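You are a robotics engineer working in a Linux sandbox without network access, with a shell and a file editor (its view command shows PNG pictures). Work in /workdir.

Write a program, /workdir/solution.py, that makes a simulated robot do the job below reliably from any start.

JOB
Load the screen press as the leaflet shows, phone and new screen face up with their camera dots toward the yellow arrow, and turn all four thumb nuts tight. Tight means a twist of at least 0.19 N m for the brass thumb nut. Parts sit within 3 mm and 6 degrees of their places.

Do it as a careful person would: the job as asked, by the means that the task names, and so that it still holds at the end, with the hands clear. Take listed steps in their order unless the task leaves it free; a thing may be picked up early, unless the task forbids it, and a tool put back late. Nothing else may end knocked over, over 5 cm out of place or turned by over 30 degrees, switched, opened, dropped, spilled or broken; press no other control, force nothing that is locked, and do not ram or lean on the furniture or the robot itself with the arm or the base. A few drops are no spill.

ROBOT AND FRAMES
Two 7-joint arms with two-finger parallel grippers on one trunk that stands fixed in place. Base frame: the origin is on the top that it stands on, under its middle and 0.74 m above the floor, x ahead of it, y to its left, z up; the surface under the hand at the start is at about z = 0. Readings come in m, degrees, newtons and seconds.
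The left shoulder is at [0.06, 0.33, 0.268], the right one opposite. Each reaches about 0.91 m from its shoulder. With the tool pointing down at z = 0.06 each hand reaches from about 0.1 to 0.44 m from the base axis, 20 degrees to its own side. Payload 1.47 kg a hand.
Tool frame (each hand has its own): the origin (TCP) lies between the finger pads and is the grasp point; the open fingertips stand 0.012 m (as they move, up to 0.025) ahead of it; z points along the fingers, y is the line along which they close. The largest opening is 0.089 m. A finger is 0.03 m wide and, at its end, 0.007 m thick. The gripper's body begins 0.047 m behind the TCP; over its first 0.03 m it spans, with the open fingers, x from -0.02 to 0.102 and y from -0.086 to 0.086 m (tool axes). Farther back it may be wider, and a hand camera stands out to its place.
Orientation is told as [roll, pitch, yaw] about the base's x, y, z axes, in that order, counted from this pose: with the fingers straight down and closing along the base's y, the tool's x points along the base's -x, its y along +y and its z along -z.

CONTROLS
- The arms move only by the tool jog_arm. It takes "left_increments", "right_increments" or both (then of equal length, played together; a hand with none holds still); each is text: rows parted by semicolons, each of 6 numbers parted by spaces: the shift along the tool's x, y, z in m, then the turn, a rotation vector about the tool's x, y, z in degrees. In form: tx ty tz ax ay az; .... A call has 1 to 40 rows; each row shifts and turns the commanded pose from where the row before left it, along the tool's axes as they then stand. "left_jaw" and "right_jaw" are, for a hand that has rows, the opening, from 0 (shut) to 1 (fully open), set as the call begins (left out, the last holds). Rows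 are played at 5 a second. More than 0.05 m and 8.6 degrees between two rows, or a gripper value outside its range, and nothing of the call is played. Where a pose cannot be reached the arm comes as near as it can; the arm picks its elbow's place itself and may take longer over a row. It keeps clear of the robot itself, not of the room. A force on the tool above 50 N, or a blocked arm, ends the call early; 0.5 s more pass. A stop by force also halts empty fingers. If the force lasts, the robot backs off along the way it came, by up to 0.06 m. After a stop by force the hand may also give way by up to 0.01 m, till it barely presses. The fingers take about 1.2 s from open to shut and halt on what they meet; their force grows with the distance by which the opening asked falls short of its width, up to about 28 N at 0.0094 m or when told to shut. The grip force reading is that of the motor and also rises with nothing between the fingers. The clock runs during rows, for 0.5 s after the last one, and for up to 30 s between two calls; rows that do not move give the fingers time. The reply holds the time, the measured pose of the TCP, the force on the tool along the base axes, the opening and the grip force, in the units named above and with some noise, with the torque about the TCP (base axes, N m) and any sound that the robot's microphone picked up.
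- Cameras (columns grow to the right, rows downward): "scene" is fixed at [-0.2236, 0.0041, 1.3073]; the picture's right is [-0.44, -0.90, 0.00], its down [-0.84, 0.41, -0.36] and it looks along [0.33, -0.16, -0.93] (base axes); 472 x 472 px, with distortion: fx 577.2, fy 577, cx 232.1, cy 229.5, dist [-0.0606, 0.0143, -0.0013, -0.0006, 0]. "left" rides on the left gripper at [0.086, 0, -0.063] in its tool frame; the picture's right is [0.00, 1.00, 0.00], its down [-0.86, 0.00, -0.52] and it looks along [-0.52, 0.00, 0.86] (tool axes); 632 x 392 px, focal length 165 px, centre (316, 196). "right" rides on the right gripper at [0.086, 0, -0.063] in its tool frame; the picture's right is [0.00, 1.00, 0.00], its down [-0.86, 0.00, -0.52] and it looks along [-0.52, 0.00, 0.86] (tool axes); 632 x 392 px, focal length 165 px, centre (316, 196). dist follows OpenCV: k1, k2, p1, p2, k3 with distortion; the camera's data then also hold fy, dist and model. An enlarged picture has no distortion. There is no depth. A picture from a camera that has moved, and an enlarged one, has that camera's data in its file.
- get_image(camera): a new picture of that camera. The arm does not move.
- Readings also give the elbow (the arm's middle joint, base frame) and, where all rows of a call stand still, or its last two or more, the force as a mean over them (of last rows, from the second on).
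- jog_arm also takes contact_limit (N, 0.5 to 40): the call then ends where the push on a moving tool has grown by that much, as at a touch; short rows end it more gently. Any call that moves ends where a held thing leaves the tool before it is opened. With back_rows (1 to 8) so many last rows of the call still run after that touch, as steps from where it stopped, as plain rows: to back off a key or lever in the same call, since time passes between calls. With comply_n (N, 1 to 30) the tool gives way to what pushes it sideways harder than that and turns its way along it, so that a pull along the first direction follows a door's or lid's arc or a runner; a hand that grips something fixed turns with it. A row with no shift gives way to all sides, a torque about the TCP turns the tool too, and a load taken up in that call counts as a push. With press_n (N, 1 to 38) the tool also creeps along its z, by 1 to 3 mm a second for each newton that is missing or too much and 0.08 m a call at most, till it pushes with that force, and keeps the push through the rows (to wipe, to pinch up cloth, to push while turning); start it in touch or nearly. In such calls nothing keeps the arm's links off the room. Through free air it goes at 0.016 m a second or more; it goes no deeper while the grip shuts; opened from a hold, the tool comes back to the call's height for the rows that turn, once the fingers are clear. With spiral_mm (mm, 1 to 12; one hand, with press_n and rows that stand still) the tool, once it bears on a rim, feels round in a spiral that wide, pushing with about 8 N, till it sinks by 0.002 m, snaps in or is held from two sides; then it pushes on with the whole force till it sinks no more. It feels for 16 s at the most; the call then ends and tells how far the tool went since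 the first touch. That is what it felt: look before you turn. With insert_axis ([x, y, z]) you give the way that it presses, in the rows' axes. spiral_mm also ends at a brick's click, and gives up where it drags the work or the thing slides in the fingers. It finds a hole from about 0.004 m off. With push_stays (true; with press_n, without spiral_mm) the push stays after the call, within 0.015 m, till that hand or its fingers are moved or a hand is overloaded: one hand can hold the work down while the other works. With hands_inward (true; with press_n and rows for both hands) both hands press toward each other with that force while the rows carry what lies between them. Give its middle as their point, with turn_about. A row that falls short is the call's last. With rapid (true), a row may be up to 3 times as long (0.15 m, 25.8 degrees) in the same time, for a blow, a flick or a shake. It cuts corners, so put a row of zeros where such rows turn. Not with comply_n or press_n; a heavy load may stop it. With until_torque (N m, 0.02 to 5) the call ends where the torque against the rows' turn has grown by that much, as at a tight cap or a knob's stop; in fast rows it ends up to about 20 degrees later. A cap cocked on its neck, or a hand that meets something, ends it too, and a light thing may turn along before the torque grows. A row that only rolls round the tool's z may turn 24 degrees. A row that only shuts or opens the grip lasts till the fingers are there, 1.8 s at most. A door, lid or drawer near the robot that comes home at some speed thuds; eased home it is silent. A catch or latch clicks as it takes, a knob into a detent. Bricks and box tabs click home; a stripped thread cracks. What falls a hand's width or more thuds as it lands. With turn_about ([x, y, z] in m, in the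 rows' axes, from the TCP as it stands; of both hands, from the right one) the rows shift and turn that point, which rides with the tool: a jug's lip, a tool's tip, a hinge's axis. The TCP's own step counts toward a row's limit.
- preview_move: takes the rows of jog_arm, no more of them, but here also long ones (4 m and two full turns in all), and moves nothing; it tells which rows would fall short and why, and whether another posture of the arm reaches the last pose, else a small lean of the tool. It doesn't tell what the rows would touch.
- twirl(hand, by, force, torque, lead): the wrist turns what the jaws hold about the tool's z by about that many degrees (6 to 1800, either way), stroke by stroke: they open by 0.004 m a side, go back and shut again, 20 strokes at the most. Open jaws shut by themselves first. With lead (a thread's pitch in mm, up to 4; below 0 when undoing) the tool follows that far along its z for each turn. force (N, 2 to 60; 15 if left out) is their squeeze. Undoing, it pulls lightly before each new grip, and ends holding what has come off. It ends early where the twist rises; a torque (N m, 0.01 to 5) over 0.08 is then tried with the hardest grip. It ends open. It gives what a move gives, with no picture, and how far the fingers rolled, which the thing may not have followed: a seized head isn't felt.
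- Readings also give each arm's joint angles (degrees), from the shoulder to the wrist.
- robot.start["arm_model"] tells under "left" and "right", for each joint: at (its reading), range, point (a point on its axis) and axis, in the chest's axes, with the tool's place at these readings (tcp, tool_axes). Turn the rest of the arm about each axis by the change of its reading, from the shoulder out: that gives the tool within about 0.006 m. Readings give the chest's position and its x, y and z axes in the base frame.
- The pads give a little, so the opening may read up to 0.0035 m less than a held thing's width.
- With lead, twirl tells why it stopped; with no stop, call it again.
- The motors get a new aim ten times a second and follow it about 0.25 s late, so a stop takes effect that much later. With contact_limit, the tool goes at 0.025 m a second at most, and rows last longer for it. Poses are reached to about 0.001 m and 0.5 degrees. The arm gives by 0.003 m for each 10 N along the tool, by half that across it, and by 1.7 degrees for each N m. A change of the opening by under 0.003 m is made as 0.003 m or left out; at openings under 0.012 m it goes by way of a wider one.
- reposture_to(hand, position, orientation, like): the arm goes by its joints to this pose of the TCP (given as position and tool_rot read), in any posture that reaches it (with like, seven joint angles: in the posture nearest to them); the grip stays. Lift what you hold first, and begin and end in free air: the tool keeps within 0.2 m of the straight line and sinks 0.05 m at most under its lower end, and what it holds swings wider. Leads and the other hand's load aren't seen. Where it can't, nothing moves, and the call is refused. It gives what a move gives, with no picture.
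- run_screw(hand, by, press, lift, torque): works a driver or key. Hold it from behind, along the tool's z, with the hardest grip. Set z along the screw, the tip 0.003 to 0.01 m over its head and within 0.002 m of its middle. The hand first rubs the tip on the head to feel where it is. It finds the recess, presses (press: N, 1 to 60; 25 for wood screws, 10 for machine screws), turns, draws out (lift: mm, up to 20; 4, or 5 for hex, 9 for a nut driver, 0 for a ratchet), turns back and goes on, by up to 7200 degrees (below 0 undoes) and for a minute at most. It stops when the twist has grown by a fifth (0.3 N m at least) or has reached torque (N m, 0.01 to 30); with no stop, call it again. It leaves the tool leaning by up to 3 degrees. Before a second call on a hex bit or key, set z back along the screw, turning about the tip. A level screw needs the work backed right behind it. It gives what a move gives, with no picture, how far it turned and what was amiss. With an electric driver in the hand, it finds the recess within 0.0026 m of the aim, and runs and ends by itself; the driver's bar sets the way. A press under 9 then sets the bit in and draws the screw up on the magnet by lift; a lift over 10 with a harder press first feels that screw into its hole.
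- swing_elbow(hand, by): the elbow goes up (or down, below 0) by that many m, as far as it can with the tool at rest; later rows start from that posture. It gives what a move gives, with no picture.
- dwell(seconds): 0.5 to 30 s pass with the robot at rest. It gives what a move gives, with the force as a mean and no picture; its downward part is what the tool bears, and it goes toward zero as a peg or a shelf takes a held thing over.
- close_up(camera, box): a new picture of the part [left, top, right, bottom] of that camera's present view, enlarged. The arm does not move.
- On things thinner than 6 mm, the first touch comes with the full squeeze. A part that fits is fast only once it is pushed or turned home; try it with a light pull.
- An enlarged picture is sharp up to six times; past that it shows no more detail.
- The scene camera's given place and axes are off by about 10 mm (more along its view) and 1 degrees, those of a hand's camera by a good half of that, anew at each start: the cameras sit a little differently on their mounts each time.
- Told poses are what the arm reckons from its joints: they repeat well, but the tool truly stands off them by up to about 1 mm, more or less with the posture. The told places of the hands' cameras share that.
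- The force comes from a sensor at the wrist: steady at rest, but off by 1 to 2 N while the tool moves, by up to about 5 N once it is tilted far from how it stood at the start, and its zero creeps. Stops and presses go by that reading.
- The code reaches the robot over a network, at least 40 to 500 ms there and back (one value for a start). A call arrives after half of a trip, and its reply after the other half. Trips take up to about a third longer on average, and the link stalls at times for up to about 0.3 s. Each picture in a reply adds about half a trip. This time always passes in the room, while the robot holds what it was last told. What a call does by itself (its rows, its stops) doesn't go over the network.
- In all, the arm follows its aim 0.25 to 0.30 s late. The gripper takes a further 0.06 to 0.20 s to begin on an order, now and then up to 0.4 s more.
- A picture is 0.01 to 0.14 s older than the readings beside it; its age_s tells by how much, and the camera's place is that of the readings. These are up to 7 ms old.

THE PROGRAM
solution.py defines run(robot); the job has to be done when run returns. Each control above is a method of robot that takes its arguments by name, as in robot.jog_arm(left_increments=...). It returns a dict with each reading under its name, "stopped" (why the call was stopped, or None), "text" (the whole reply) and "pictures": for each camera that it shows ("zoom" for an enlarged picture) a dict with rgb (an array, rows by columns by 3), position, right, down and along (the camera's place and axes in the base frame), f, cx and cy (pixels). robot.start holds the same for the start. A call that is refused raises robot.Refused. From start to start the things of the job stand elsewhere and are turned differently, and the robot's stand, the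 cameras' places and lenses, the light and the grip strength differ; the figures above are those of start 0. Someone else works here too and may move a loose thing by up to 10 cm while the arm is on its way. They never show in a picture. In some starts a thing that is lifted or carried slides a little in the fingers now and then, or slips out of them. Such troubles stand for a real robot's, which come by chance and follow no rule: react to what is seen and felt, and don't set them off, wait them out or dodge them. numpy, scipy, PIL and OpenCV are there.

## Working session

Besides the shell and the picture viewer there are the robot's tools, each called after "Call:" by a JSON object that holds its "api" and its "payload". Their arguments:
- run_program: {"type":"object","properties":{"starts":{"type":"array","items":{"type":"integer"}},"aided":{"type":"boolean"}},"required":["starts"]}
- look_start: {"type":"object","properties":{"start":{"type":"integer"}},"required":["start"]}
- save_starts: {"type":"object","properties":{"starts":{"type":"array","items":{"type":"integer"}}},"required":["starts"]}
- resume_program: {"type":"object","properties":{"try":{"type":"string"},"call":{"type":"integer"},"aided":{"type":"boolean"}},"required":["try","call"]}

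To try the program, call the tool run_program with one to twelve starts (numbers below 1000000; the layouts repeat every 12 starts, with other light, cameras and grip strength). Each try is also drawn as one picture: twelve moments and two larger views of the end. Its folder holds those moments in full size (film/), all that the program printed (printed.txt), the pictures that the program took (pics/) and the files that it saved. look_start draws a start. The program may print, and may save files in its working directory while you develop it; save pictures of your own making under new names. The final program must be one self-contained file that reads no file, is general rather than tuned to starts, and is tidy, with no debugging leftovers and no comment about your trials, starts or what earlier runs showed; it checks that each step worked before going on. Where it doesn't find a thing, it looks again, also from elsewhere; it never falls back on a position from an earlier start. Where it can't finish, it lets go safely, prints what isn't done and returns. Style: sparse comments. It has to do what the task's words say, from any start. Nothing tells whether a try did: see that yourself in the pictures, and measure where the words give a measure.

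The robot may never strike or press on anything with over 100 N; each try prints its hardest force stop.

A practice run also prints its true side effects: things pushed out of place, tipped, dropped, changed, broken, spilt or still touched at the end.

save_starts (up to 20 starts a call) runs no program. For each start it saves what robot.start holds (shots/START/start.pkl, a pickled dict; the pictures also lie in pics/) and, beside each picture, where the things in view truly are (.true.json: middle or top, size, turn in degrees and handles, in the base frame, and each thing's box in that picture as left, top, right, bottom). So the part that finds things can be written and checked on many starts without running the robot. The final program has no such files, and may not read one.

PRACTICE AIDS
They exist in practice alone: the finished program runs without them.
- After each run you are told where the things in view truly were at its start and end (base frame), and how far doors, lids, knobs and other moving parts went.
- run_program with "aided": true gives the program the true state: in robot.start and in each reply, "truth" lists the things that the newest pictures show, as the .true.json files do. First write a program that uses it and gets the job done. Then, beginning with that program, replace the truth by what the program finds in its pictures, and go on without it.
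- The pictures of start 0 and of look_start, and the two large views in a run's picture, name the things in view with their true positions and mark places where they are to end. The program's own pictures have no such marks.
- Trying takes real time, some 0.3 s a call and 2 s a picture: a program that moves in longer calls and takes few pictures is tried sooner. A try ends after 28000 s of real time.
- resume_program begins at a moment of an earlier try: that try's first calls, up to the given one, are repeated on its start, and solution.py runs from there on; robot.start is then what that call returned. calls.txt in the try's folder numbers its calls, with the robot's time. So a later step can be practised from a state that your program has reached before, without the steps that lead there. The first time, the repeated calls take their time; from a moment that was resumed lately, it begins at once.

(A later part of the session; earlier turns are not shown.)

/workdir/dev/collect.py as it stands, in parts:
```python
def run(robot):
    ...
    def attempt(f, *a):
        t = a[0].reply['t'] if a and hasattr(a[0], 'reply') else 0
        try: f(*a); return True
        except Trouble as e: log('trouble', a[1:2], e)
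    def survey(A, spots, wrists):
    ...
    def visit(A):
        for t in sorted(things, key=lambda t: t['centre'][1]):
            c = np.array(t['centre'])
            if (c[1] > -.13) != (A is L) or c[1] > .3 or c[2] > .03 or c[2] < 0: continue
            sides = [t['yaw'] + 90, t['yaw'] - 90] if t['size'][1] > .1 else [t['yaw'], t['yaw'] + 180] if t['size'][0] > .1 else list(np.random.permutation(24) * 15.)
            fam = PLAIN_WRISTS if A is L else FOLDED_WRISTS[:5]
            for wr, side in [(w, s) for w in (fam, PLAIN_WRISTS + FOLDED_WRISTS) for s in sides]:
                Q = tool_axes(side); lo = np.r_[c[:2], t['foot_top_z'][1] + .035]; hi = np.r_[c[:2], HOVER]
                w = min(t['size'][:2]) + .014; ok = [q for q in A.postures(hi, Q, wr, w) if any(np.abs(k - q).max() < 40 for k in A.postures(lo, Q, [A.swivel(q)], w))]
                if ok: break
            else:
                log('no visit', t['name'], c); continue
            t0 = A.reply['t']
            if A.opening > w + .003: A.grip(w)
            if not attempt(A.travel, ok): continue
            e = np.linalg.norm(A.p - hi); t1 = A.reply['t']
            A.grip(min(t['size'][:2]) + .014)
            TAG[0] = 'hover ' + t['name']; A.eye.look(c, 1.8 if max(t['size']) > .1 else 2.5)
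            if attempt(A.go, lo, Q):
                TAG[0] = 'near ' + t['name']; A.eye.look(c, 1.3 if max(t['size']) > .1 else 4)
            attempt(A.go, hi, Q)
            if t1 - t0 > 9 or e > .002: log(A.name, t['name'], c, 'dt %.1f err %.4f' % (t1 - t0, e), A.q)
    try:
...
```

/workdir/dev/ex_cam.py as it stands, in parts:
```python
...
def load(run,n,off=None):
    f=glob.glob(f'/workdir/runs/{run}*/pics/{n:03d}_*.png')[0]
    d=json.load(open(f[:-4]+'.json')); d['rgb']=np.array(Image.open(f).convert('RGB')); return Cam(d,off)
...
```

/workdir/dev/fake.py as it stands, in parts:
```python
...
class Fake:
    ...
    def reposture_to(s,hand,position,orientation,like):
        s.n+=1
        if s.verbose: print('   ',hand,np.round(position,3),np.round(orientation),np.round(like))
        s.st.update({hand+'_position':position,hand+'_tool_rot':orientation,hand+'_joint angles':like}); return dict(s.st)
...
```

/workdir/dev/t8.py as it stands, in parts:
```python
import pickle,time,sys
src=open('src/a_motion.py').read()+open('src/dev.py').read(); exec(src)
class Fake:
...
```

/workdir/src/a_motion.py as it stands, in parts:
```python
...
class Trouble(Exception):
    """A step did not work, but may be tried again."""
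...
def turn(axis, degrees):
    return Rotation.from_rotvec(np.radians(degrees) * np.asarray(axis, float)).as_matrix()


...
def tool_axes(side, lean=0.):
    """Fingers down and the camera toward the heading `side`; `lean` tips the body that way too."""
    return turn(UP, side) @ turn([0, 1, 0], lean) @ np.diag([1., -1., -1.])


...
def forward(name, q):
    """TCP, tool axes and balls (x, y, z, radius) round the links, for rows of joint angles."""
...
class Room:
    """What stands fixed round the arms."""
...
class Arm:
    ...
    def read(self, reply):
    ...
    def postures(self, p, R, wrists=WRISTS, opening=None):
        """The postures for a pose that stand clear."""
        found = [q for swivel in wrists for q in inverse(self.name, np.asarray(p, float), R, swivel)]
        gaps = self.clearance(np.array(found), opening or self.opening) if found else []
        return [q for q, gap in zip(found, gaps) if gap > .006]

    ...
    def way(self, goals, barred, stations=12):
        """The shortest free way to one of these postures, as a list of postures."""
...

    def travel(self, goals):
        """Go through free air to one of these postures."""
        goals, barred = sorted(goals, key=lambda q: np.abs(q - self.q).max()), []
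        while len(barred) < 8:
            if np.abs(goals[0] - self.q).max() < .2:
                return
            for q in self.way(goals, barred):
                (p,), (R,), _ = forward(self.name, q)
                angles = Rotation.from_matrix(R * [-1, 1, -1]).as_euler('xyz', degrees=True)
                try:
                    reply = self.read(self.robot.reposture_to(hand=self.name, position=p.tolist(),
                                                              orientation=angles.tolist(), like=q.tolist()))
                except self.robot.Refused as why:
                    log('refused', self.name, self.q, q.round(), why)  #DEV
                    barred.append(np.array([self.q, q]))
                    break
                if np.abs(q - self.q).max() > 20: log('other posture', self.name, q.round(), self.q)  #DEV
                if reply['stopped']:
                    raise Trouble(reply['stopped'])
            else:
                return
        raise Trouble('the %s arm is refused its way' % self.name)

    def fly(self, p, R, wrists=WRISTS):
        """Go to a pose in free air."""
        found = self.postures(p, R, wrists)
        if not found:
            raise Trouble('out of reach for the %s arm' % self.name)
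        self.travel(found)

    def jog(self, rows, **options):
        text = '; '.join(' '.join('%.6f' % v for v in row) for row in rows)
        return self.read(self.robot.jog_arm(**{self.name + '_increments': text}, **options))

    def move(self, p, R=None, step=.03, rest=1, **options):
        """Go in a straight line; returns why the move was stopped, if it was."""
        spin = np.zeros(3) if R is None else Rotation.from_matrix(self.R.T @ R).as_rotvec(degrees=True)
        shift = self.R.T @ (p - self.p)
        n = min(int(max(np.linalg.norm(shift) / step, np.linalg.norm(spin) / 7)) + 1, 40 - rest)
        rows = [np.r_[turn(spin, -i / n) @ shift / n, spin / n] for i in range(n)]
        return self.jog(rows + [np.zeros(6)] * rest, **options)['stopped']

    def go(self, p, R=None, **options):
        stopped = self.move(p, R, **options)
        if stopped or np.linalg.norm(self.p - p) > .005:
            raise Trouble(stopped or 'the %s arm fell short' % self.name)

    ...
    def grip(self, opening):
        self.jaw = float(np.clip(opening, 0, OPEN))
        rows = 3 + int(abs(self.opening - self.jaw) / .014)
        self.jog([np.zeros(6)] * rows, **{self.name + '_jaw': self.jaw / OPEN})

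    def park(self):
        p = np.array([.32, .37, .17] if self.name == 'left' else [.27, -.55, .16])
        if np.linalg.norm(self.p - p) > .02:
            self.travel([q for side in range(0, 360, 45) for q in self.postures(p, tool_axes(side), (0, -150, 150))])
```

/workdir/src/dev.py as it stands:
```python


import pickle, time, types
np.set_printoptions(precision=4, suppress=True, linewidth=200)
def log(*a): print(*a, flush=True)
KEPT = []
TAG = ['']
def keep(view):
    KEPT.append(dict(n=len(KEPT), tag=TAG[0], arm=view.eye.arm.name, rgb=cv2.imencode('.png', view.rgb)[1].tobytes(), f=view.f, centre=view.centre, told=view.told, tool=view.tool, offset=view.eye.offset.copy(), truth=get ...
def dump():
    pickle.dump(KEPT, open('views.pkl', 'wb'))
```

View /workdir/runs/012_start14/film.png

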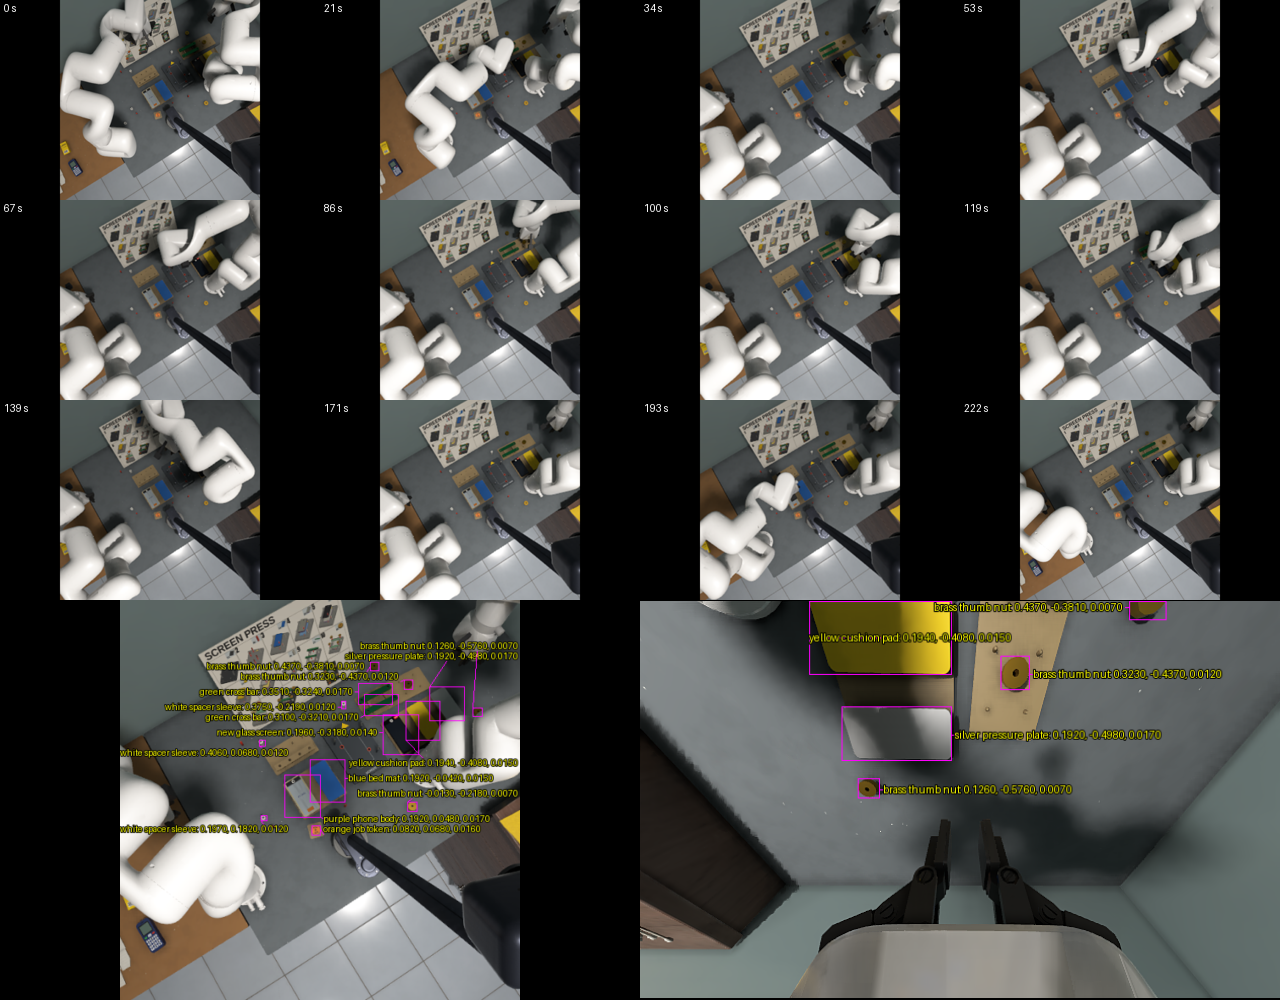

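```bash
cd /workdir; python3 - <<'E'
s=open('src/a_motion.py').read()
a=s.index("    def travel(self"); b=s.index("    def fly(self")
s=s[:a]+'''    def swing(self, q):
        """Go straight by the joints to a posture; tells whether the robot would."""
        start = self.q
        (p,), (R,), _ = forward(self.name, q)
        angles = Rotation.from_matrix(R * [-1, 1, -1]).as_euler('xyz', degrees=True)
        try:
            reply = self.read(self.robot.reposture_to(hand=self.name, position=p.tolist(), orientation=angles.tolist(),
                                                      like=q.tolist()))
            if np.abs(q - self.q).max() > 25: log('other posture', self.name, q.round(), self.q)  #DEV
        except self.robot.Refused:
            log('refused', self.name, self.q.round(), q.round(), p.round(3))  #DEV
            if np.abs(q - start)[:6].max() > 30:
                return False
            steps = np.linspace(0, 1, int(np.abs(q - start).max() / 3) + 2)[1:]
            reply = self.follow(*forward(self.name, start + steps[:, None] * (q - start))[:2])
            log('jogged', np.linalg.norm(self.p - p).round(4), self.q.round(), reply['text'].split('chest axes')[-1].split('\\n')[1:])  #DEV
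        if reply['stopped']:
            raise Trouble(reply['stopped'])
        return np.linalg.norm(self.p - p) < .005 and np.abs(self.R - R).max() < .05

    def travel(self, goals):
        """Go through free air to one of these postures."""
        goals, barred = sorted(goals, key=lambda q: np.abs(q - self.q).max()), []
        while len(barred) < 8:
            if np.abs(goals[0] - self.q).max() < .2:
                return
            for q in self.way(goals, barred):
                if not self.swing(q):
                    barred.append(np.array([self.q, q]))
                    break
            else:
                return
        raise Trouble('the %s arm is refused its way' % self.name)

'''+s[b:]
a=s.index("    def move(self"); b=s.index("    def go(self")
s=s[:a]+'''    def follow(self, places, axes, rest=1, **options):
        """Jog through a row of poses."""
        poses = list(zip(places, axes)) + [(places[-1], axes[-1])] * rest
        for first in range(0, len(poses), 40):
            some = poses[first:first + 40]
            reply = self.jog([np.r_[(b - a) @ A, Rotation.from_matrix(A.T @ B).as_rotvec(degrees=True)]
                              for (a, A), (b, B) in zip([(self.p, self.R)] + some, some)], **options)
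            if reply['stopped']:
                break
        return reply

    def move(self, p, R=None, step=.03, **options):
        """Go in a straight line; returns why the move was stopped, if it was."""
        spin = np.zeros(3) if R is None else Rotation.from_matrix(self.R.T @ R).as_rotvec(degrees=True)
        n = int(max(np.linalg.norm(p - self.p) / step, np.linalg.norm(spin) / 7)) + 1
        shares = np.arange(1, n + 1) / n
        return self.follow([self.p + t * (p - self.p) for t in shares], [self.R @ turn(spin, t) for t in shares],
                           **options)['stopped']

'''+s[b:]
open('src/a_motion.py','w').write(s)
s=open('dev/collect.py').read()
s=s.replace("if t1 - t0 > 9 or e > .002:","if e > .002:").replace("log('trouble', a[1:2], e)","log('trouble', e)")
open('dev/collect.py','w').write(s)
E
cat src/a_motion.py src/b_camera.py src/dev.py dev/collect.py > solution.py
```

```text
(no output)
```

Call:
{"api": "run_program", "payload": {"starts": [18,19,20,21,22,23], "aided": true}}

```text
start 18: the program ran to its end; ended at 257 s after 153 calls; force stops 0; side effects: none; picture: runs/013_start18/film.png
truly, at the start (base frame, m): blue bed mat middle [0.13, -0.029, 0.015], turned -95.0 degrees; purple phone body middle [0.137, 0.061, 0.017], turned -95.0 degrees; new glass screen middle [0.188, -0.299, 0.014], turned -88.0 degrees; yellow cushion pad middle [0.192, -0.389, 0.015], turned -88.0 degrees; silver pressure plate middle [0.196, -0.479, 0.017], turned -88.0 degrees; red stop peg middle [0.418, -0.008, 0.016], turned -38.0 degrees; white spacer sleeve middle [0.239, -0.008, 0.012], turned 97.0 degrees; red stop peg middle [0.422, -0.04, 0.016], turned 74.0 degrees; white spacer sleeve middle [0.405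, 0.09, 0.012], turned 79.0 degrees; red stop peg middle [0.416, -0.251, 0.016], turned 66.0 degrees; white spacer sleeve middle [0.423, -0.317, 0.012], turned 174.0 degrees; red stop peg middle [0.408, -0.104, 0.016], turned -17.0 degrees; white spacer sleeve middle [0.134, 0.153, 0.012], turned 119.0 degrees; green cross bar middle [0.312, -0.363, 0.017], turned -85.0 degrees; green cross bar middle [0.353, -0.36, 0.017], turned -85.0 degrees; orange job token middle [0.252, 0.124, 0.016], turned -108.0 degrees
truly, at the end (base frame, m): blue bed mat middle [0.13, -0.029, 0.015], turned -95.0 degrees; purple phone body middle [0.137, 0.061, 0.017], turned -95.0 degrees; new glass screen middle [0.188, -0.299, 0.014], turned -88.0 degrees; yellow cushion pad middle [0.192, -0.389, 0.015], turned -88.0 degrees; silver pressure plate middle [0.196, -0.479, 0.017], turned -88.0 degrees; white spacer sleeve middle [0.239, -0.008, 0.012], turned 97.0 degrees; white spacer sleeve middle [0.405, 0.09, 0.012], turned 79.0 degrees; red stop peg middle [0.416, -0.251, 0.016], turned 66.0 degrees; white spacer sleeve middle [0.423, -0.317, 0.012], turned 174.0 degrees; red stop peg middle [0.408, -0.104, 0.016], turned -17.0 degrees; white spacer sleeve middle [0.134, 0.153, 0.012], turned 119.0 degrees; green cross bar middle [0.312, -0.363, 0.017], turned -85.0 degrees; green cross bar middle [0.353, -0.36, 0.017], turned -85.0 degrees; orange job token middle [0.252, 0.124, 0.016], turned -108.0 degrees; brass thumb nut middle [0.51, -0.402, 0.007], turned 85.0 degrees; brass thumb nut middle [0.064, -0.422, 0.007], turned 29.0 degrees
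refused left [ 68.  14.   3. 107.  -1.  59.  90.] [ 71.  14.   0. 107.  -0.  59. -90.] [ 0.235 -0.172  0.186]
jogged 0.0004 [ 56.  14.  16. 107.  -4.  60. -44.] []
refused left [ 56.  14.  16. 107.  -4.  60. -44.] [ 63.  14.   8. 107.  -2.  59. -67.] [ 0.235 -0.172  0.184]
jogged 0.0013 [ 56.  14.  16. 107.  -4.  60. -44.] []
refused left [ 56.  14.  16. 107.  -4.  60. -44.] [ 60.  14.  12. 107.  -3.  59. -55.] [ 0.235 -0.172  0.185]
jogged 0.0007 [ 56.  14.  16. 107.  -4.  60. -44.] []
refused left [ 56.  14.  16. 107.  -4.  60. -44.] [ 58.  14.  14. 107.  -4.  59. -49.] [ 0.235 -0.172  0.186]
jogged 0.0003 [ 56.  14.  16. 107.  -4.  60. -44.] []
refused left [ 56.  14.  16. 107.  -4.  60. -44.] [ 71.  12.  -0. 101.   0.  67. -90.] [ 0.235 -0.172  0.236]
jogged 0.0504 [ 56.  14.  16. 107.  -4.  60. -44.] []
refused left [ 56.  14.  16. 107.  -4.  60. -44.] [ 63.  13.   8. 104.  -2.  63. -67.] [ 0.236 -0.172  0.209]
jogged 0.0237 [ 56.  14.  16. 107.  -4.  60. -44.] []
refused left [ 52.  12.  21. 102.  -5.  67. -44.] [ 71.  14.   0. 107.  -0.  59. -90.] [ 0.235 -0.172  0.186]
jogged 0.0411 [ 51.  13.  21. 102.  -5.  66. -50.] []
refused left [ 51.  13.  21. 102.  -5.  66. -50.] [ 63.  14.   8. 107.  -2.  59. -67.] [ 0.235 -0.172  0.184]
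jogged 0.0428 [ 51.  13.  21. 102.  -5.  66. -50.] []
trouble the left arm is refused its way
no visit white spacer sleeve [ 0.423 -0.317  0.012]
no visit blue bed mat [ 0.13  -0.029  0.015]

start 19: the program ran to its end; ended at 251 s after 173 calls; force stops 0; side effects: none; picture: runs/013_start19/film.png
truly, at the start (base frame, m): blue bed mat middle [0.192, -0.042, 0.015], turned -90.0 degrees; purple phone body middle [0.192, 0.048, 0.017], turned -90.0 degrees; new glass screen middle [0.192, -0.302, 0.014], turned -90.0 degrees; yellow cushion pad middle [0.192, -0.392, 0.015], turned -90.0 degrees; silver pressure plate middle [0.192, -0.482, 0.017], turned -90.0 degrees; red stop peg middle [0.285, 0.121, 0.016], turned 177.0 degrees; white spacer sleeve middle [0.387, -0.215, 0.012], turned 132.0 degrees; red stop peg middle [0.207, 0.215, 0.016], turned 124.0 degrees; red stop peg middle [0.085, -0.226, 0.016], turned 0.0 degrees; white spacer sleeve middle [0.234, 0.117, 0.012], turned 165.0 degrees; red stop peg middle [0.071, 0.11, 0.016], turned -13.0 degrees; white spacer sleeve middle [0.412, 0.011, 0.012], turned 8.0 degrees; green cross bar middle [0.352, -0.326, 0.017], turned -104.0 degrees; green cross bar middle [0.393, -0.336, 0.017], turned -104.0 degrees; orange job token middle [0.279, 0.185, 0.016], turned -122.0 degrees; brass thumb nut middle [0.024, -0.197, 0.007], turned -19.0 degrees
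truly, at the end (base frame, m): blue bed mat middle [0.192, -0.042, 0.015], turned -90.0 degrees; purple phone body middle [0.192, 0.048, 0.017], turned -90.0 degrees; new glass screen middle [0.192, -0.302, 0.014], turned -90.0 degrees; yellow cushion pad middle [0.192, -0.392, 0.015], turned -90.0 degrees; silver pressure plate middle [0.192, -0.482, 0.017], turned -90.0 degrees; red stop peg middle [0.285, 0.121, 0.016], turned 177.0 degrees; white spacer sleeve middle [0.387, -0.215, 0.012], turned 132.0 degrees; red stop peg middle [0.207, 0.215, 0.016], turned 124.0 degrees; white spacer sleeve middle [0.084, -0.024, 0.012], turned 150.0 degrees; red stop peg middle [0.085, -0.226, 0.016], turned 0.0 degrees; white spacer sleeve middle [0.234, 0.117, 0.012], turned 165.0 degrees; red stop peg middle [0.071, 0.11, 0.016], turned -13.0 degrees; white spacer sleeve middle [0.412, 0.011, 0.012], turned 8.0 degrees; green cross bar middle [0.352, -0.326, 0.017], turned -104.0 degrees; green cross bar middle [0.393, -0.336, 0.017], turned -104.0 degrees; orange job token middle [0.279, 0.185, 0.016], turned -122.0 degrees
-42.] []
refused left [ 54.  14.  19. 107.  -5.  60. -42.] [ 58.  14.  14. 107.  -4.  60. -54.] [ 0.235 -0.171  0.185]
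jogged 0.0015 [ 54.  14.  19. 107.  -5.  60. -42.] []
refused left [ 54.  14.  19. 107.  -5.  60. -42.] [ 56.  14.  16. 107.  -5.  60. -48.] [ 0.235 -0.171  0.186]
jogged 0.001 [ 54.  14.  19. 107.  -5.  60. -42.] []
refused left [ 54.  14.  19. 107.  -5.  60. -42.] [ 71.  12.  -0. 101.   0.  67. -90.] [ 0.235 -0.172  0.236]
jogged 0.0495 [ 54.  14.  19. 107.  -5.  60. -42.] []
refused left [ 54.  14.  19. 107.  -5.  60. -42.] [ 62.  13.   9. 104.  -3.  63. -66.] [ 0.236 -0.172  0.209]
jogged 0.0229 [ 54.  14.  19. 107.  -5.  60. -42.] []
refused left [ 49.  12.  24. 101.  -6.  67. -42.] [ 71.  14.   0. 107.  -0.  59. -90.] [ 0.235 -0.172  0.186]
jogged 0.0423 [ 48.  13.  25. 102.  -6.  66. -48.] []
refused left [ 48.  13.  25. 102.  -6.  66. -48.] [ 62.  14.   9. 107.  -3.  60. -66.] [ 0.235 -0.171  0.185]
jogged 0.0439 [ 48.  13.  25. 102.  -6.  66. -48.] []
trouble the left arm is refused its way
refused right [-70.  12.  78. 132. 164. -47. -57.] [-120.   36.  150.  163.  158.  -51. -131.] [ 0.192 -0.302  0.125]
refused right [-70.  12.  78. 132. 164. -47. -57.] [-128.   33.  154.  163.  162.  -49. -138.] [ 0.192 -0.302  0.125]
refused right [-95.  24. 114. 148. 160. -49. -93.] [-120.   36.  150.  163.  158.  -51. -131.] [ 0.192 -0.302  0.125]
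refused right [-95.  24. 114. 148. 160. -49. -93.] [-128.   33.  154.  163.  162.  -49. -138.] [ 0.192 -0.302  0.125]
refused right [-94.  27. 114. 148. 158. -50. -91.] [-120.   36.  150.  163.  158.  -51. -131.] [ 0.192 -0.302  0.125]
refused right [-94.  27. 114. 148. 158. -50. -91.] [-120.   36.  150.  163.  158.  -51. -131.] [ 0.192 -0.302  0.125]
refused right [-94.  27. 114. 148. 158. -50. -91.] [-120.   36.  150.  163.  158.  -51. -131.] [ 0.192 -0.302  0.125]
refused right [-94.  27. 114. 148. 158. -50. -91.] [-120.   36.  150.  163.  158.  -51. -131.] [ 0.192 -0.302  0.125]
trouble the right arm is refused its way
no visit red stop peg [ 0.085 -0.226  0.016]
refused right [-18.  16.  44. 120. 165. -49.  65.] [ -18.   39.  144.  164.  152.  -53. -105.] [ 0.024 -0.197  0.125]
no visit white spacer sleeve [ 0.084 -0.024  0.012]
refused left [ 17. -32.  49. 156.  31.  51.  41.] [-25.  34. 135. 137. 155. -70.   4.] [0.071 0.11  0.235]
refused left [-17.  26. 120. 148. 150. -50.   6.] [-23.  35. 134. 137. 154. -71.   6.] [0.071 0.11  0.235]
jogged 0.0006 [-37.  28. 140. 136. 161. -67.  -6.] []

start 20: the program ran to its end; ended at 210 s after 162 calls; force stops 0; side effects: none; picture: runs/013_start20/film.png
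truly, at the start (base frame, m): blue bed mat middle [0.166, -0.048, 0.015], turned -98.0 degrees; purple phone body middle [0.178, 0.041, 0.017], turned -98.0 degrees; new glass screen middle [0.192, -0.302, 0.014], turned -90.0 degrees; yellow cushion pad middle [0.192, -0.392, 0.015], turned -90.0 degrees; silver pressure plate middle [0.192, -0.482, 0.017], turned -90.0 degrees; red stop peg middle [0.406, -0.195, 0.016], turned 41.0 degrees; white spacer sleeve middle [0.219, 0.257, 0.012], turned -44.0 degrees; red stop peg middle [0.393, -0.227, 0.016], turned 47.0 degrees; white spacer sleeve middle [0.396, -0.096, 0.012], turned 115.0 degrees; red stop peg middle [0.325, 0.104, 0.021], turned 5.0 degrees; white spacer sleeve middle [0.366, -0.174, 0.012], turned 102.0 degrees; red stop peg middle [0.42, -0.346, 0.016], turned 39.0 degrees; white spacer sleeve middle [0.467, 0.035, 0.012], turned 154.0 degrees; green cross bar middle [0.31, -0.324, 0.017], turned -90.0 degrees; green cross bar middle [0.352, -0.323, 0.017], turned -90.0 degrees; orange job token middle [0.219, 0.169, 0.016], turned -95.0 degrees
truly, at the end (base frame, m): blue bed mat middle [0.166, -0.048, 0.015], turned -98.0 degrees; purple phone body middle [0.178, 0.041, 0.017], turned -98.0 degrees; new glass screen middle [0.192, -0.302, 0.014], turned -90.0 degrees; yellow cushion pad middle [0.192, -0.392, 0.015], turned -90.0 degrees; silver pressure plate middle [0.192, -0.482, 0.017], turned -90.0 degrees; red stop peg middle [0.406, -0.195, 0.016], turned 41.0 degrees; white spacer sleeve middle [0.219, 0.257, 0.012], turned -44.0 degrees; red stop peg middle [0.393, -0.227, 0.016], turned 47.0 degrees; white spacer sleeve middle [0.396, -0.096, 0.012], turned 115.0 degrees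; red stop peg middle [0.325, 0.104, 0.021], turned 5.0 degrees; white spacer sleeve middle [0.366, -0.174, 0.012], turned 102.0 degrees; red stop peg middle [0.42, -0.346, 0.016], turned 39.0 degrees; white spacer sleeve middle [0.467, 0.035, 0.012], turned 154.0 degrees; green cross bar middle [0.31, -0.324, 0.017], turned -90.0 degrees; green cross bar middle [0.352, -0.323, 0.017], turned -90.0 degrees; orange job token middle [0.219, 0.169, 0.016], turned -95.0 degrees
refused left [ 68.  14.   3. 107.  -1.  59.  91.] [ 71.  14.   0. 107.  -0.  59. -90.] [ 0.235 -0.172  0.186]
jogged 0.0005 [ 57.  14.  16. 107.  -4.  60. -44.] ['head pan, tilt: [-15.1, 61.8]']
refused left [ 57.  14.  16. 107.  -4.  60. -44.] [ 64.  14.   8. 107.  -2.  59. -67.] [ 0.235 -0.172  0.185]
jogged 0.001 [ 57.  14.  16. 107.  -4.  60. -44.] ['head pan, tilt: [-15.1, 61.8]']
refused left [ 57.  14.  16. 107.  -4.  60. -44.] [ 60.  14.  12. 107.  -3.  59. -55.] [ 0.235 -0.172  0.186]
jogged 0.0006 [ 57.  14.  16. 107.  -4.  60. -44.] ['head pan, tilt: [-15.1, 61.8]']
refused left [ 57.  14.  16. 107.  -4.  60. -44.] [ 58.  14.  14. 107.  -4.  59. -49.] [ 0.235 -0.172  0.186]
jogged 0.0001 [ 57.  14.  16. 107.  -4.  60. -44.] ['head pan, tilt: [-15.1, 61.8]']
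refused left [ 57.  14.  16. 107.  -4.  60. -44.] [ 71.  12.  -0. 101.   0.  67. -90.] [ 0.235 -0.172  0.236]
jogged 0.0497 [ 57.  14.  16. 107.  -4.  60. -44.] ['head pan, tilt: [-15.1, 61.8]']
refused left [ 57.  14.  16. 107.  -4.  60. -44.] [ 64.  13.   8. 104.  -2.  63. -67.] [ 0.236 -0.172  0.21 ]
jogged 0.0238 [ 57.  14.  16. 107.  -4.  60. -44.] ['head pan, tilt: [-15.1, 61.8]']
refused left [ 52.  12.  20. 101.  -4.  67. -44.] [ 71.  14.   0. 107.  -0.  59. -90.] [ 0.235 -0.172  0.186]
jogged 0.043 [ 52.  12.  21. 102.  -5.  66. -49.] ['head pan, tilt: [-15.1, 61.8]']
refused left [ 52.  12.  21. 102.  -5.  66. -49.] [ 64.  14.   8. 107.  -2.  59. -67.] [ 0.235 -0.172  0.185]
jogged 0.0436 [ 52.  12.  21. 102.  -5.  66. -49.] ['head pan, tilt: [-15.1, 61.8]']
trouble the left arm is refused its way
no visit white spacer sleeve [0.467 0.035 0.012]

start 21: the program ran to its end; ended at 246 s after 173 calls; force stops 0; side effects: none; picture: runs/013_start21/film.png
truly, at the start (base frame, m): blue bed mat middle [0.192, -0.042, 0.015], turned -90.0 degrees; purple phone body middle [0.192, 0.048, 0.017], turned -90.0 degrees; new glass screen middle [0.192, -0.302, 0.014], turned -90.0 degrees; yellow cushion pad middle [0.192, -0.392, 0.015], turned -90.0 degrees; silver pressure plate middle [0.192, -0.482, 0.017], turned -90.0 degrees; red stop peg middle [0.379, -0.145, 0.016], turned -96.0 degrees; white spacer sleeve middle [0.399, -0.049, 0.017], turned 103.0 degrees; red stop peg middle [0.284, 0.137, 0.016], turned 170.0 degrees; white spacer sleeve middle [0.408, -0.181, 0.012], turned -119.0 degrees; red stop peg middle [0.367, -0.112, 0.016], turned 49.0 degrees; red stop peg middle [0.174, 0.198, 0.016], turned -7.0 degrees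; white spacer sleeve middle [0.057, -0.193, 0.012], turned -172.0 degrees; green cross bar middle [0.305, -0.324, 0.017], turned -85.0 degrees; green cross bar middle [0.346, -0.32, 0.017], turned -85.0 degrees; orange job token middle [0.226, 0.181, 0.016], turned -92.0 degrees; brass thumb nut middle [0.105, -0.589, 0.007], turned 106.0 degrees
truly, at the end (base frame, m): blue bed mat middle [0.192, -0.042, 0.015], turned -90.0 degrees; purple phone body middle [0.192, 0.048, 0.017], turned -90.0 degrees; new glass screen middle [0.192, -0.302, 0.014], turned -90.0 degrees; yellow cushion pad middle [0.192, -0.392, 0.015], turned -90.0 degrees; silver pressure plate middle [0.192, -0.482, 0.017], turned -90.0 degrees; red stop peg middle [0.379, -0.145, 0.016], turned -96.0 degrees; white spacer sleeve middle [0.399, -0.049, 0.017], turned 103.0 degrees; red stop peg middle [0.284, 0.137, 0.016], turned 170.0 degrees; white spacer sleeve middle [0.408, -0.181, 0.012], turned -119.0 degrees; red stop peg middle [0.367, -0.112, 0.016], turned 49.0 degrees; red stop peg middle [0.174, 0.198, 0.016], turned -7.0 degrees; white spacer sleeve middle [0.057, -0.193, 0.012], turned -172.0 degrees; green cross bar middle [0.305, -0.324, 0.017], turned -85.0 degrees; green cross bar middle [0.346, -0.32, 0.017], turned -85.0 degrees; orange job token middle [0.226, 0.181, 0.016], turned -92.0 degrees; brass thumb nut middle [0.105, -0.589, 0.007], turned 106.0 degrees
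refused left [  44.    6.    6.   98.   -1.   77. -130.] [ -82.  -44.  116.   83. -140.  -78. -148.] [ 0.28 -0.08  0.2 ]
refused left [ 68.  14.   3. 107.  -1.  59.  91.] [ 71.  14.   0. 107.  -0.  59. -90.] [ 0.235 -0.172  0.186]
jogged 0.0005 [ 57.  14.  15. 107.  -4.  59. -43.] []
refused left [ 57.  14.  15. 107.  -4.  59. -43.] [ 64.  14.   7. 107.  -2.  59. -67.] [ 0.235 -0.172  0.185]
jogged 0.0008 [ 57.  14.  15. 107.  -4.  60. -43.] []
refused left [ 57.  14.  15. 107.  -4.  60. -43.] [ 61.  14.  11. 107.  -3.  59. -55.] [ 0.235 -0.172  0.185]
jogged 0.0008 [ 57.  14.  15. 107.  -4.  60. -43.] []
refused left [ 57.  14.  15. 107.  -4.  60. -43.] [ 59.  14.  13. 107.  -4.  59. -49.] [ 0.235 -0.172  0.185]
jogged 0.0006 [ 57.  14.  15. 107.  -4.  60. -43.] []
refused left [ 57.  14.  15. 107.  -4.  60. -43.] [ 71.  12.  -0. 101.   0.  67. -90.] [ 0.235 -0.172  0.236]
jogged 0.0504 [ 57.  14.  15. 107.  -4.  60. -43.] []
refused left [ 57.  14.  15. 107.  -4.  60. -43.] [ 64.  13.   7. 104.  -2.  63. -67.] [ 0.236 -0.172  0.21 ]
jogged 0.024 [ 57.  14.  15. 107.  -4.  60. -43.] []
refused left [ 57.  12.  15. 102.  -3.  67. -44.] [ 71.  14.   0. 107.  -0.  59. -90.] [ 0.235 -0.172  0.186]
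jogged 0.0411 [ 53.  13.  20. 102.  -4.  66. -50.] []
refused left [ 53.  13.  20. 102.  -4.  66. -50.] [ 64.  14.   7. 107.  -2.  59. -67.] [ 0.235 -0.172  0.185]
jogged 0.0425 [ 53.  13.  20. 102.  -4.  66. -50.] []
trouble the left arm is refused its way
trouble the left arm fell short

start 22: the program ran to its end; ended at 252 s after 181 calls; force stops 0; side effects: none; picture: runs/013_start22/film.png
truly, at the start (base frame, m): blue bed mat middle [0.195, -0.041, 0.015], turned -91.0 degrees; purple phone body middle [0.198, 0.049, 0.017], turned -91.0 degrees; new glass screen middle [0.195, -0.295, 0.014], turned -92.0 degrees; yellow cushion pad middle [0.192, -0.384, 0.015], turned -92.0 degrees; silver pressure plate middle [0.188, -0.474, 0.017], turned -92.0 degrees; red stop peg middle [0.298, 0.224, 0.016], turned -61.0 degrees; white spacer sleeve middle [0.041, 0.109, 0.012], turned -167.0 degrees; red stop peg middle [0.332, 0.119, 0.016], turned 155.0 degrees; white spacer sleeve middle [0.405, 0.084, 0.012], turned 166.0 degrees; green cross bar middle [0.303, -0.337, 0.017], turned -90.0 degrees; green cross bar middle [0.345, -0.337, 0.017], turned -90.0 degrees; orange job token middle [0.295, 0.174, 0.016], turned -78.0 degrees; brass thumb nut middle [0.398, -0.523, 0.007], turned 166.0 degrees; brass thumb nut middle [0.294, -0.577, 0.007], turned 69.0 degrees; brass thumb nut middle [0.133, -0.579, 0.007], turned 55.0 degrees; brass thumb nut middle [0.364, -0.178, 0.007], turned 84.0 degrees
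truly, at the end (base frame, m): blue bed mat middle [0.195, -0.041, 0.015], turned -91.0 degrees; purple phone body middle [0.198, 0.049, 0.017], turned -91.0 degrees; new glass screen middle [0.195, -0.295, 0.014], turned -92.0 degrees; yellow cushion pad middle [0.192, -0.384, 0.015], turned -92.0 degrees; silver pressure plate middle [0.188, -0.474, 0.017], turned -92.0 degrees; red stop peg middle [0.298, 0.224, 0.016], turned -61.0 degrees; white spacer sleeve middle [0.041, 0.109, 0.012], turned -167.0 degrees; red stop peg middle [0.332, 0.119, 0.016], turned 155.0 degrees; white spacer sleeve middle [0.405, 0.084, 0.012], turned 166.0 degrees; green cross bar middle [0.303, -0.337, 0.017], turned -90.0 degrees; green cross bar middle [0.345, -0.337, 0.017], turned -90.0 degrees; orange job token middle [0.295, 0.174, 0.016], turned -78.0 degrees; brass thumb nut middle [0.398, -0.523, 0.007], turned 166.0 degrees; brass thumb nut middle [0.294, -0.577, 0.007], turned 69.0 degrees; brass thumb nut middle [0.133, -0.579, 0.007], turned 55.0 degrees; brass thumb nut middle [0.364, -0.178, 0.007], turned 84.0 degrees
refused left [ 68.  14.   3. 106.  -1.  60.  91.] [ 71.  14.   0. 107.  -0.  59. -90.] [ 0.235 -0.172  0.186]
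jogged 0.0007 [ 57.  14.  16. 106.  -4.  60. -44.] []
refused left [ 57.  14.  16. 106.  -4.  60. -44.] [ 64.  14.   8. 107.  -2.  60. -67.] [ 0.235 -0.172  0.185]
jogged 0.0012 [ 57.  14.  16. 106.  -4.  60. -44.] []
refused left [ 57.  14.  16. 106.  -4.  60. -44.] [ 60.  14.  12. 106.  -3.  60. -55.] [ 0.235 -0.172  0.186]
jogged 0.0006 [ 57.  14.  16. 106.  -4.  60. -44.] []
refused left [ 57.  14.  16. 106.  -4.  60. -44.] [ 58.  14.  14. 106.  -4.  60. -49.] [ 0.235 -0.172  0.186]
jogged 0.0002 [ 57.  14.  16. 106.  -4.  60. -44.] []
refused left [ 57.  14.  16. 106.  -4.  60. -44.] [ 71.  12.  -0. 101.   0.  67. -90.] [ 0.235 -0.172  0.236]
jogged 0.0497 [ 57.  14.  16. 106.  -4.  60. -44.] []
refused left [ 57.  14.  16. 106.  -4.  60. -44.] [ 64.  13.   8. 104.  -2.  63. -67.] [ 0.236 -0.172  0.21 ]
jogged 0.0238 [ 57.  14.  16. 106.  -4.  60. -44.] []
refused left [ 52.  12.  21. 101.  -5.  67. -43.] [ 71.  14.   0. 107.  -0.  59. -90.] [ 0.235 -0.172  0.186]
jogged 0.0428 [ 52.  13.  21. 102.  -5.  66. -50.] []
refused left [ 52.  13.  21. 102.  -5.  66. -50.] [ 64.  14.   8. 107.  -2.  60. -67.] [ 0.235 -0.172  0.185]
jogged 0.0433 [ 52.  13.  21. 102.  -5.  66. -50.] []
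trouble the left arm is refused its way
no visit red stop peg [ 0.102 -0.222  0.016]
no visit white spacer sleeve [ 0.076 -0.023  0.012]

start 23: the program ran to its end; ended at 248 s after 193 calls; force stops 0; side effects: none; picture: runs/013_start23/film.png
truly, at the start (base frame, m): blue bed mat middle [0.177, -0.055, 0.015], turned -90.0 degrees; purple phone body middle [0.177, 0.035, 0.017], turned -90.0 degrees; new glass screen middle [0.192, -0.302, 0.014], turned -90.0 degrees; yellow cushion pad middle [0.192, -0.392, 0.015], turned -90.0 degrees; silver pressure plate middle [0.192, -0.482, 0.017], turned -90.0 degrees; red stop peg middle [0.396, -0.201, 0.016], turned -71.0 degrees; white spacer sleeve middle [0.368, -0.135, 0.012], turned -15.0 degrees; red stop peg middle [0.401, 0.182, 0.016], turned 76.0 degrees; white spacer sleeve middle [0.271, 0.162, 0.012], turned -125.0 degrees; red stop peg middle [0.396, -0.01, 0.016], turned 108.0 degrees; white spacer sleeve middle [0.366, -0.199, 0.012], turned 76.0 degrees; green cross bar middle [0.35, -0.328, 0.017], turned -89.0 degrees; green cross bar middle [0.392, -0.327, 0.017], turned -89.0 degrees; orange job token middle [0.124, 0.167, 0.016], turned -76.0 degrees; brass thumb nut middle [0.081, -0.146, 0.007], turned 148.0 degrees; brass thumb nut middle [0.034, -0.208, 0.007], turned -36.0 degrees
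truly, at the end (base frame, m): blue bed mat middle [0.177, -0.055, 0.015], turned -90.0 degrees; purple phone body middle [0.177, 0.035, 0.017], turned -90.0 degrees; new glass screen middle [0.192, -0.302, 0.014], turned -90.0 degrees; yellow cushion pad middle [0.192, -0.392, 0.015], turned -90.0 degrees; silver pressure plate middle [0.192, -0.482, 0.017], turned -90.0 degrees; red stop peg middle [0.396, -0.201, 0.016], turned -71.0 degrees; white spacer sleeve middle [0.368, -0.135, 0.012], turned -15.0 degrees; red stop peg middle [0.401, 0.182, 0.016], turned 76.0 degrees; white spacer sleeve middle [0.271, 0.162, 0.012], turned -125.0 degrees; red stop peg middle [0.396, -0.01, 0.016], turned 108.0 degrees; white spacer sleeve middle [0.366, -0.199, 0.012], turned 76.0 degrees; green cross bar middle [0.35, -0.328, 0.017], turned -89.0 degrees; green cross bar middle [0.392, -0.327, 0.017], turned -89.0 degrees; orange job token middle [0.124, 0.167, 0.016], turned -76.0 degrees; brass thumb nut middle [0.081, -0.146, 0.007], turned 148.0 degrees; brass thumb nut middle [0.034, -0.208, 0.007], turned -36.0 degrees
 -44.] ['head pan, tilt: [-22.2, 64.1]']
refused left [ 55.  15.  17. 106.  -5.  60. -44.] [ 57.  15.  15. 106.  -4.  60. -50.] [ 0.236 -0.172  0.185]
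jogged 0.0007 [ 55.  15.  17. 106.  -5.  60. -44.] ['head pan, tilt: [-22.2, 64.1]']
refused left [ 55.  15.  17. 106.  -5.  60. -44.] [ 71.  12.  -0. 101.   0.  67. -90.] [ 0.235 -0.172  0.236]
jogged 0.0503 [ 55.  15.  17. 106.  -5.  60. -44.] ['head pan, tilt: [-22.2, 64.1]']
refused left [ 55.  15.  17. 106.  -5.  60. -44.] [ 63.  13.   9. 104.  -2.  64. -67.] [ 0.236 -0.172  0.209]
jogged 0.0236 [ 55.  15.  17. 106.  -5.  60. -44.] ['head pan, tilt: [-22.2, 64.1]']
refused left [ 50.  12.  22. 101.  -5.  67. -44.] [ 71.  14.   0. 107.  -0.  59. -90.] [ 0.235 -0.172  0.186]
jogged 0.0423 [ 50.  13.  23. 102.  -5.  66. -50.] ['head pan, tilt: [-22.2, 64.1]']
refused left [ 50.  13.  23. 102.  -5.  66. -50.] [ 63.  14.   9. 107.  -2.  60. -67.] [ 0.235 -0.172  0.185]
jogged 0.044 [ 50.  13.  23. 102.  -5.  66. -50.] ['head pan, tilt: [-22.2, 64.1]']
trouble the left arm is refused its way
refused right [  62.  -36.  -32.  163.  157.  -51. -129.] [140. -35. -23. 164. 162. -50. -63.] [ 0.034 -0.208  0.125]
refused right [101. -36. -27. 164. 160. -51. -96.] [140. -35. -23. 164. 162. -50. -63.] [ 0.034 -0.208  0.125]
refused right [120. -36. -25. 164. 161. -50. -80.] [140. -35. -23. 164. 162. -50. -63.] [ 0.034 -0.208  0.125]
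jogged 0.0359 [154. -49. -40. 167. 146. -60. -47.] ['head pan, tilt: [-22.2, 64.1]']
refused right [154. -49. -40. 167. 146. -60. -47.] [140. -35. -23. 164. 162. -50. -47.] [ 0.034 -0.208  0.125]
jogged 0.0359 [154. -49. -40. 167. 146. -60. -48.] ['head pan, tilt: [-22.2, 64.1]']
refused right [120. -35. -25. 164. 161. -50. -80.] [140. -35. -23. 164. 162. -50. -63.] [ 0.034 -0.208  0.125]
jogged 0.035 [153. -48. -39. 167. 147. -59. -49.] ['head pan, tilt: [-22.2, 64.1]']
refused right [120. -36. -25. 164. 161. -50. -79.] [140. -35. -23. 164. 162. -50. -63.] [ 0.034 -0.208  0.125]
jogged 0.0345 [155. -49. -39. 167. 146. -59. -47.] ['head pan, tilt: [-22.2, 64.1]']
refused right [120. -36. -26. 164. 161. -50. -80.] [140. -35. -23. 164. 162. -50. -63.] [ 0.034 -0.208  0.125]
jogged 0.0343 [154. -49. -39. 167. 146. -59. -47.] ['head pan, tilt: [-22.2, 64.1]']
refused right [120. -36. -25. 164. 161. -50. -80.] [140. -35. -23. 164. 162. -50. -63.] [ 0.034 -0.208  0.125]
jogged 0.0356 [151. -47. -38. 167. 148. -58. -51.] ['head pan, tilt: [-22.2, 64.1]']
trouble the right arm is refused its way
```

```bash
cd /workdir; python3 - <<'E'
import pickle,glob,numpy as np
for d in sorted(glob.glob('runs/01[23]_*')):
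    T=pickle.load(open(d+'/things.pkl','rb')); s=''
    n={}
    for t in T:
        k=t['name'].split()[-1]; n[k]=n.get(k,0)+1; c=np.array(t['centre'][:2])
        r=min(np.hypot(*(c-[.06,.33])),np.hypot(*(c-[.06,-.33])))
        if (r<.15 or np.hypot(*c)<.13) and max(t['size'])<.1: s+=' %s(%.3f,%.3f r%.3f p%.3f)'%(k,*c,r,np.hypot(*c))
    print(d[-2:],[n.get(k) for k in ('peg','sleeve','nut','token')],s)
E
cat > dev/probe.py <<'E'


def run(robot):
    room = Room()
    L, R = Arm(robot, 'left', room), Arm(robot, 'right', room)
    L.other, R.other = R, L
    L.park(); R.grip(.034)
    R.fly([.2, -.55, .16], tool_axes(-60), (0,))
    def prev(A, p, Q):
        row = np.r_[(np.array(p) - A.p) @ A.R, Rotation.from_matrix(A.R.T @ Q).as_rotvec(degrees=True)]
        r = robot.preview_move(**{A.name + '_increments': ' '.join('%.5f' % v for v in row)})
        return r
    for side, lean in ((-90, 0), (-90, 20), (-90, 40), (90, -40), (90, -25)):
        r = prev(R, [.064, -.422 - .02 * math.sin(math.radians(abs(lean))), .028], tool_axes(side, lean)); log(side, lean, r['text'], [k for k in r if k != 'text'])
E
cat src/a_motion.py src/b_camera.py src/dev.py dev/probe.py > solution.py
```

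```text
12 [4, 4, 1, 1]  peg(0.068,-0.218 r0.112 p0.228)
13 [4, 4, None, 1] 
14 [4, 4, 3, 1]  sleeve(0.143,0.258 r0.110 p0.295) peg(0.097,-0.047 r0.285 p0.108) token(0.082,0.068 r0.263 p0.107) nut(-0.013,-0.218 r0.134 p0.218)
15 [4, 4, None, 1] 
16 [4, 4, None, 1]  sleeve(0.001,-0.093 r0.244 p0.093)
17 [4, 4, 1, 1]  nut(0.079,-0.216 r0.116 p0.230)
18 [4, 4, None, 1] 
19 [4, 4, 1, 1]  peg(0.085,-0.226 r0.107 p0.241) nut(0.024,-0.197 r0.138 p0.198) sleeve(0.084,-0.024 r0.307 p0.087)
20 [4, 4, None, 1] 
21 [4, 4, 1, 1]  sleeve(0.057,-0.193 r0.137 p0.201)
22 [4, 4, 4, 1]  sleeve(0.099,-0.069 r0.264 p0.121) sleeve(0.041,0.109 r0.222 p0.116) sleeve(0.076,-0.023 r0.307 p0.079) peg(0.102,-0.222 r0.116 p0.244)
23 [4, 4, 2, 1]  nut(0.034,-0.208 r0.125 p0.211)
```

Call:
{"api": "run_program", "payload": {"starts": [18]}}

```text
start 18: the program ran to its end; ended at 11 s after 8 calls; force stops 0; side effects: none; picture: runs/014_start18/film.png
truly, at the start (base frame, m): blue bed mat middle [0.13, -0.029, 0.015], turned -95.0 degrees; purple phone body middle [0.137, 0.061, 0.017], turned -95.0 degrees; new glass screen middle [0.188, -0.299, 0.014], turned -88.0 degrees; yellow cushion pad middle [0.192, -0.389, 0.015], turned -88.0 degrees; silver pressure plate middle [0.196, -0.479, 0.017], turned -88.0 degrees; red stop peg middle [0.418, -0.008, 0.016], turned -38.0 degrees; white spacer sleeve middle [0.239, -0.008, 0.012], turned 97.0 degrees; red stop peg middle [0.422, -0.04, 0.016], turned 74.0 degrees; white spacer sleeve middle [0.405, 0.09, 0.012], turned 79.0 degrees; red stop peg middle [0.416, -0.251, 0.016], turned 66.0 degrees; white spacer sleeve middle [0.423, -0.317, 0.012], turned 174.0 degrees; red stop peg middle [0.408, -0.104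, 0.016], turned -17.0 degrees; white spacer sleeve middle [0.134, 0.153, 0.012], turned 119.0 degrees; green cross bar middle [0.312, -0.363, 0.017], turned -85.0 degrees; green cross bar middle [0.353, -0.36, 0.017], turned -85.0 degrees; orange job token middle [0.252, 0.124, 0.016], turned -108.0 degrees
truly, at the end (base frame, m): blue bed mat middle [0.13, -0.029, 0.015], turned -95.0 degrees; purple phone body middle [0.137, 0.061, 0.017], turned -95.0 degrees; new glass screen middle [0.188, -0.299, 0.014], turned -88.0 degrees; yellow cushion pad middle [0.192, -0.389, 0.015], turned -88.0 degrees; silver pressure plate middle [0.196, -0.479, 0.017], turned -88.0 degrees; red stop peg middle [0.418, -0.008, 0.016], turned -38.0 degrees; white spacer sleeve middle [0.239, -0.008, 0.012], turned 97.0 degrees; red stop peg middle [0.422, -0.04, 0.016], turned 74.0 degrees; white spacer sleeve middle [0.405, 0.09, 0.012], turned 79.0 degrees; red stop peg middle [0.416, -0.251, 0.016], turned 66.0 degrees; white spacer sleeve middle [0.423, -0.317, 0.012], turned 174.0 degrees; red stop peg middle [0.408, -0.104, 0.016], turned -17.0 degrees; white spacer sleeve middle [0.134, 0.153, 0.012], turned 119.0 degrees; green cross bar middle [0.312, -0.363, 0.017], turned -85.0 degrees; green cross bar middle [0.353, -0.36, 0.017], turned -85.0 degrees; orange job token middle [0.252, 0.124, 0.016], turned -108.0 degrees
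-90 0 right hand would fall short: row 1 (row 1: joint 2, 4 at its end (1 is at the shoulder); short by 0.091 m and 12.0 degrees; no clear posture reaches the last pose from here; it does with the tool turned by [21.0, 21.0, 0.0] degrees about the base axes) ['stopped', 'right hand would fall short', 'pictures']
-90 20 every row is in reach ['stopped', 'every row is in reach', 'pictures']
-90 40 every row is in reach ['stopped', 'every row is in reach', 'pictures']
90 -40 every row is in reach ['stopped', 'every row is in reach', 'pictures']
90 -25 right hand would fall short: row 1 (row 1: the arm would meet the robot's body; short by 0.033 m and 22.0 degrees; no clear posture reaches the last pose from here; it does with the tool turned by [15.0, 0.0, 0.0] degrees about the base axes) ['stopped', 'right hand would fall short', 'pictures']
```

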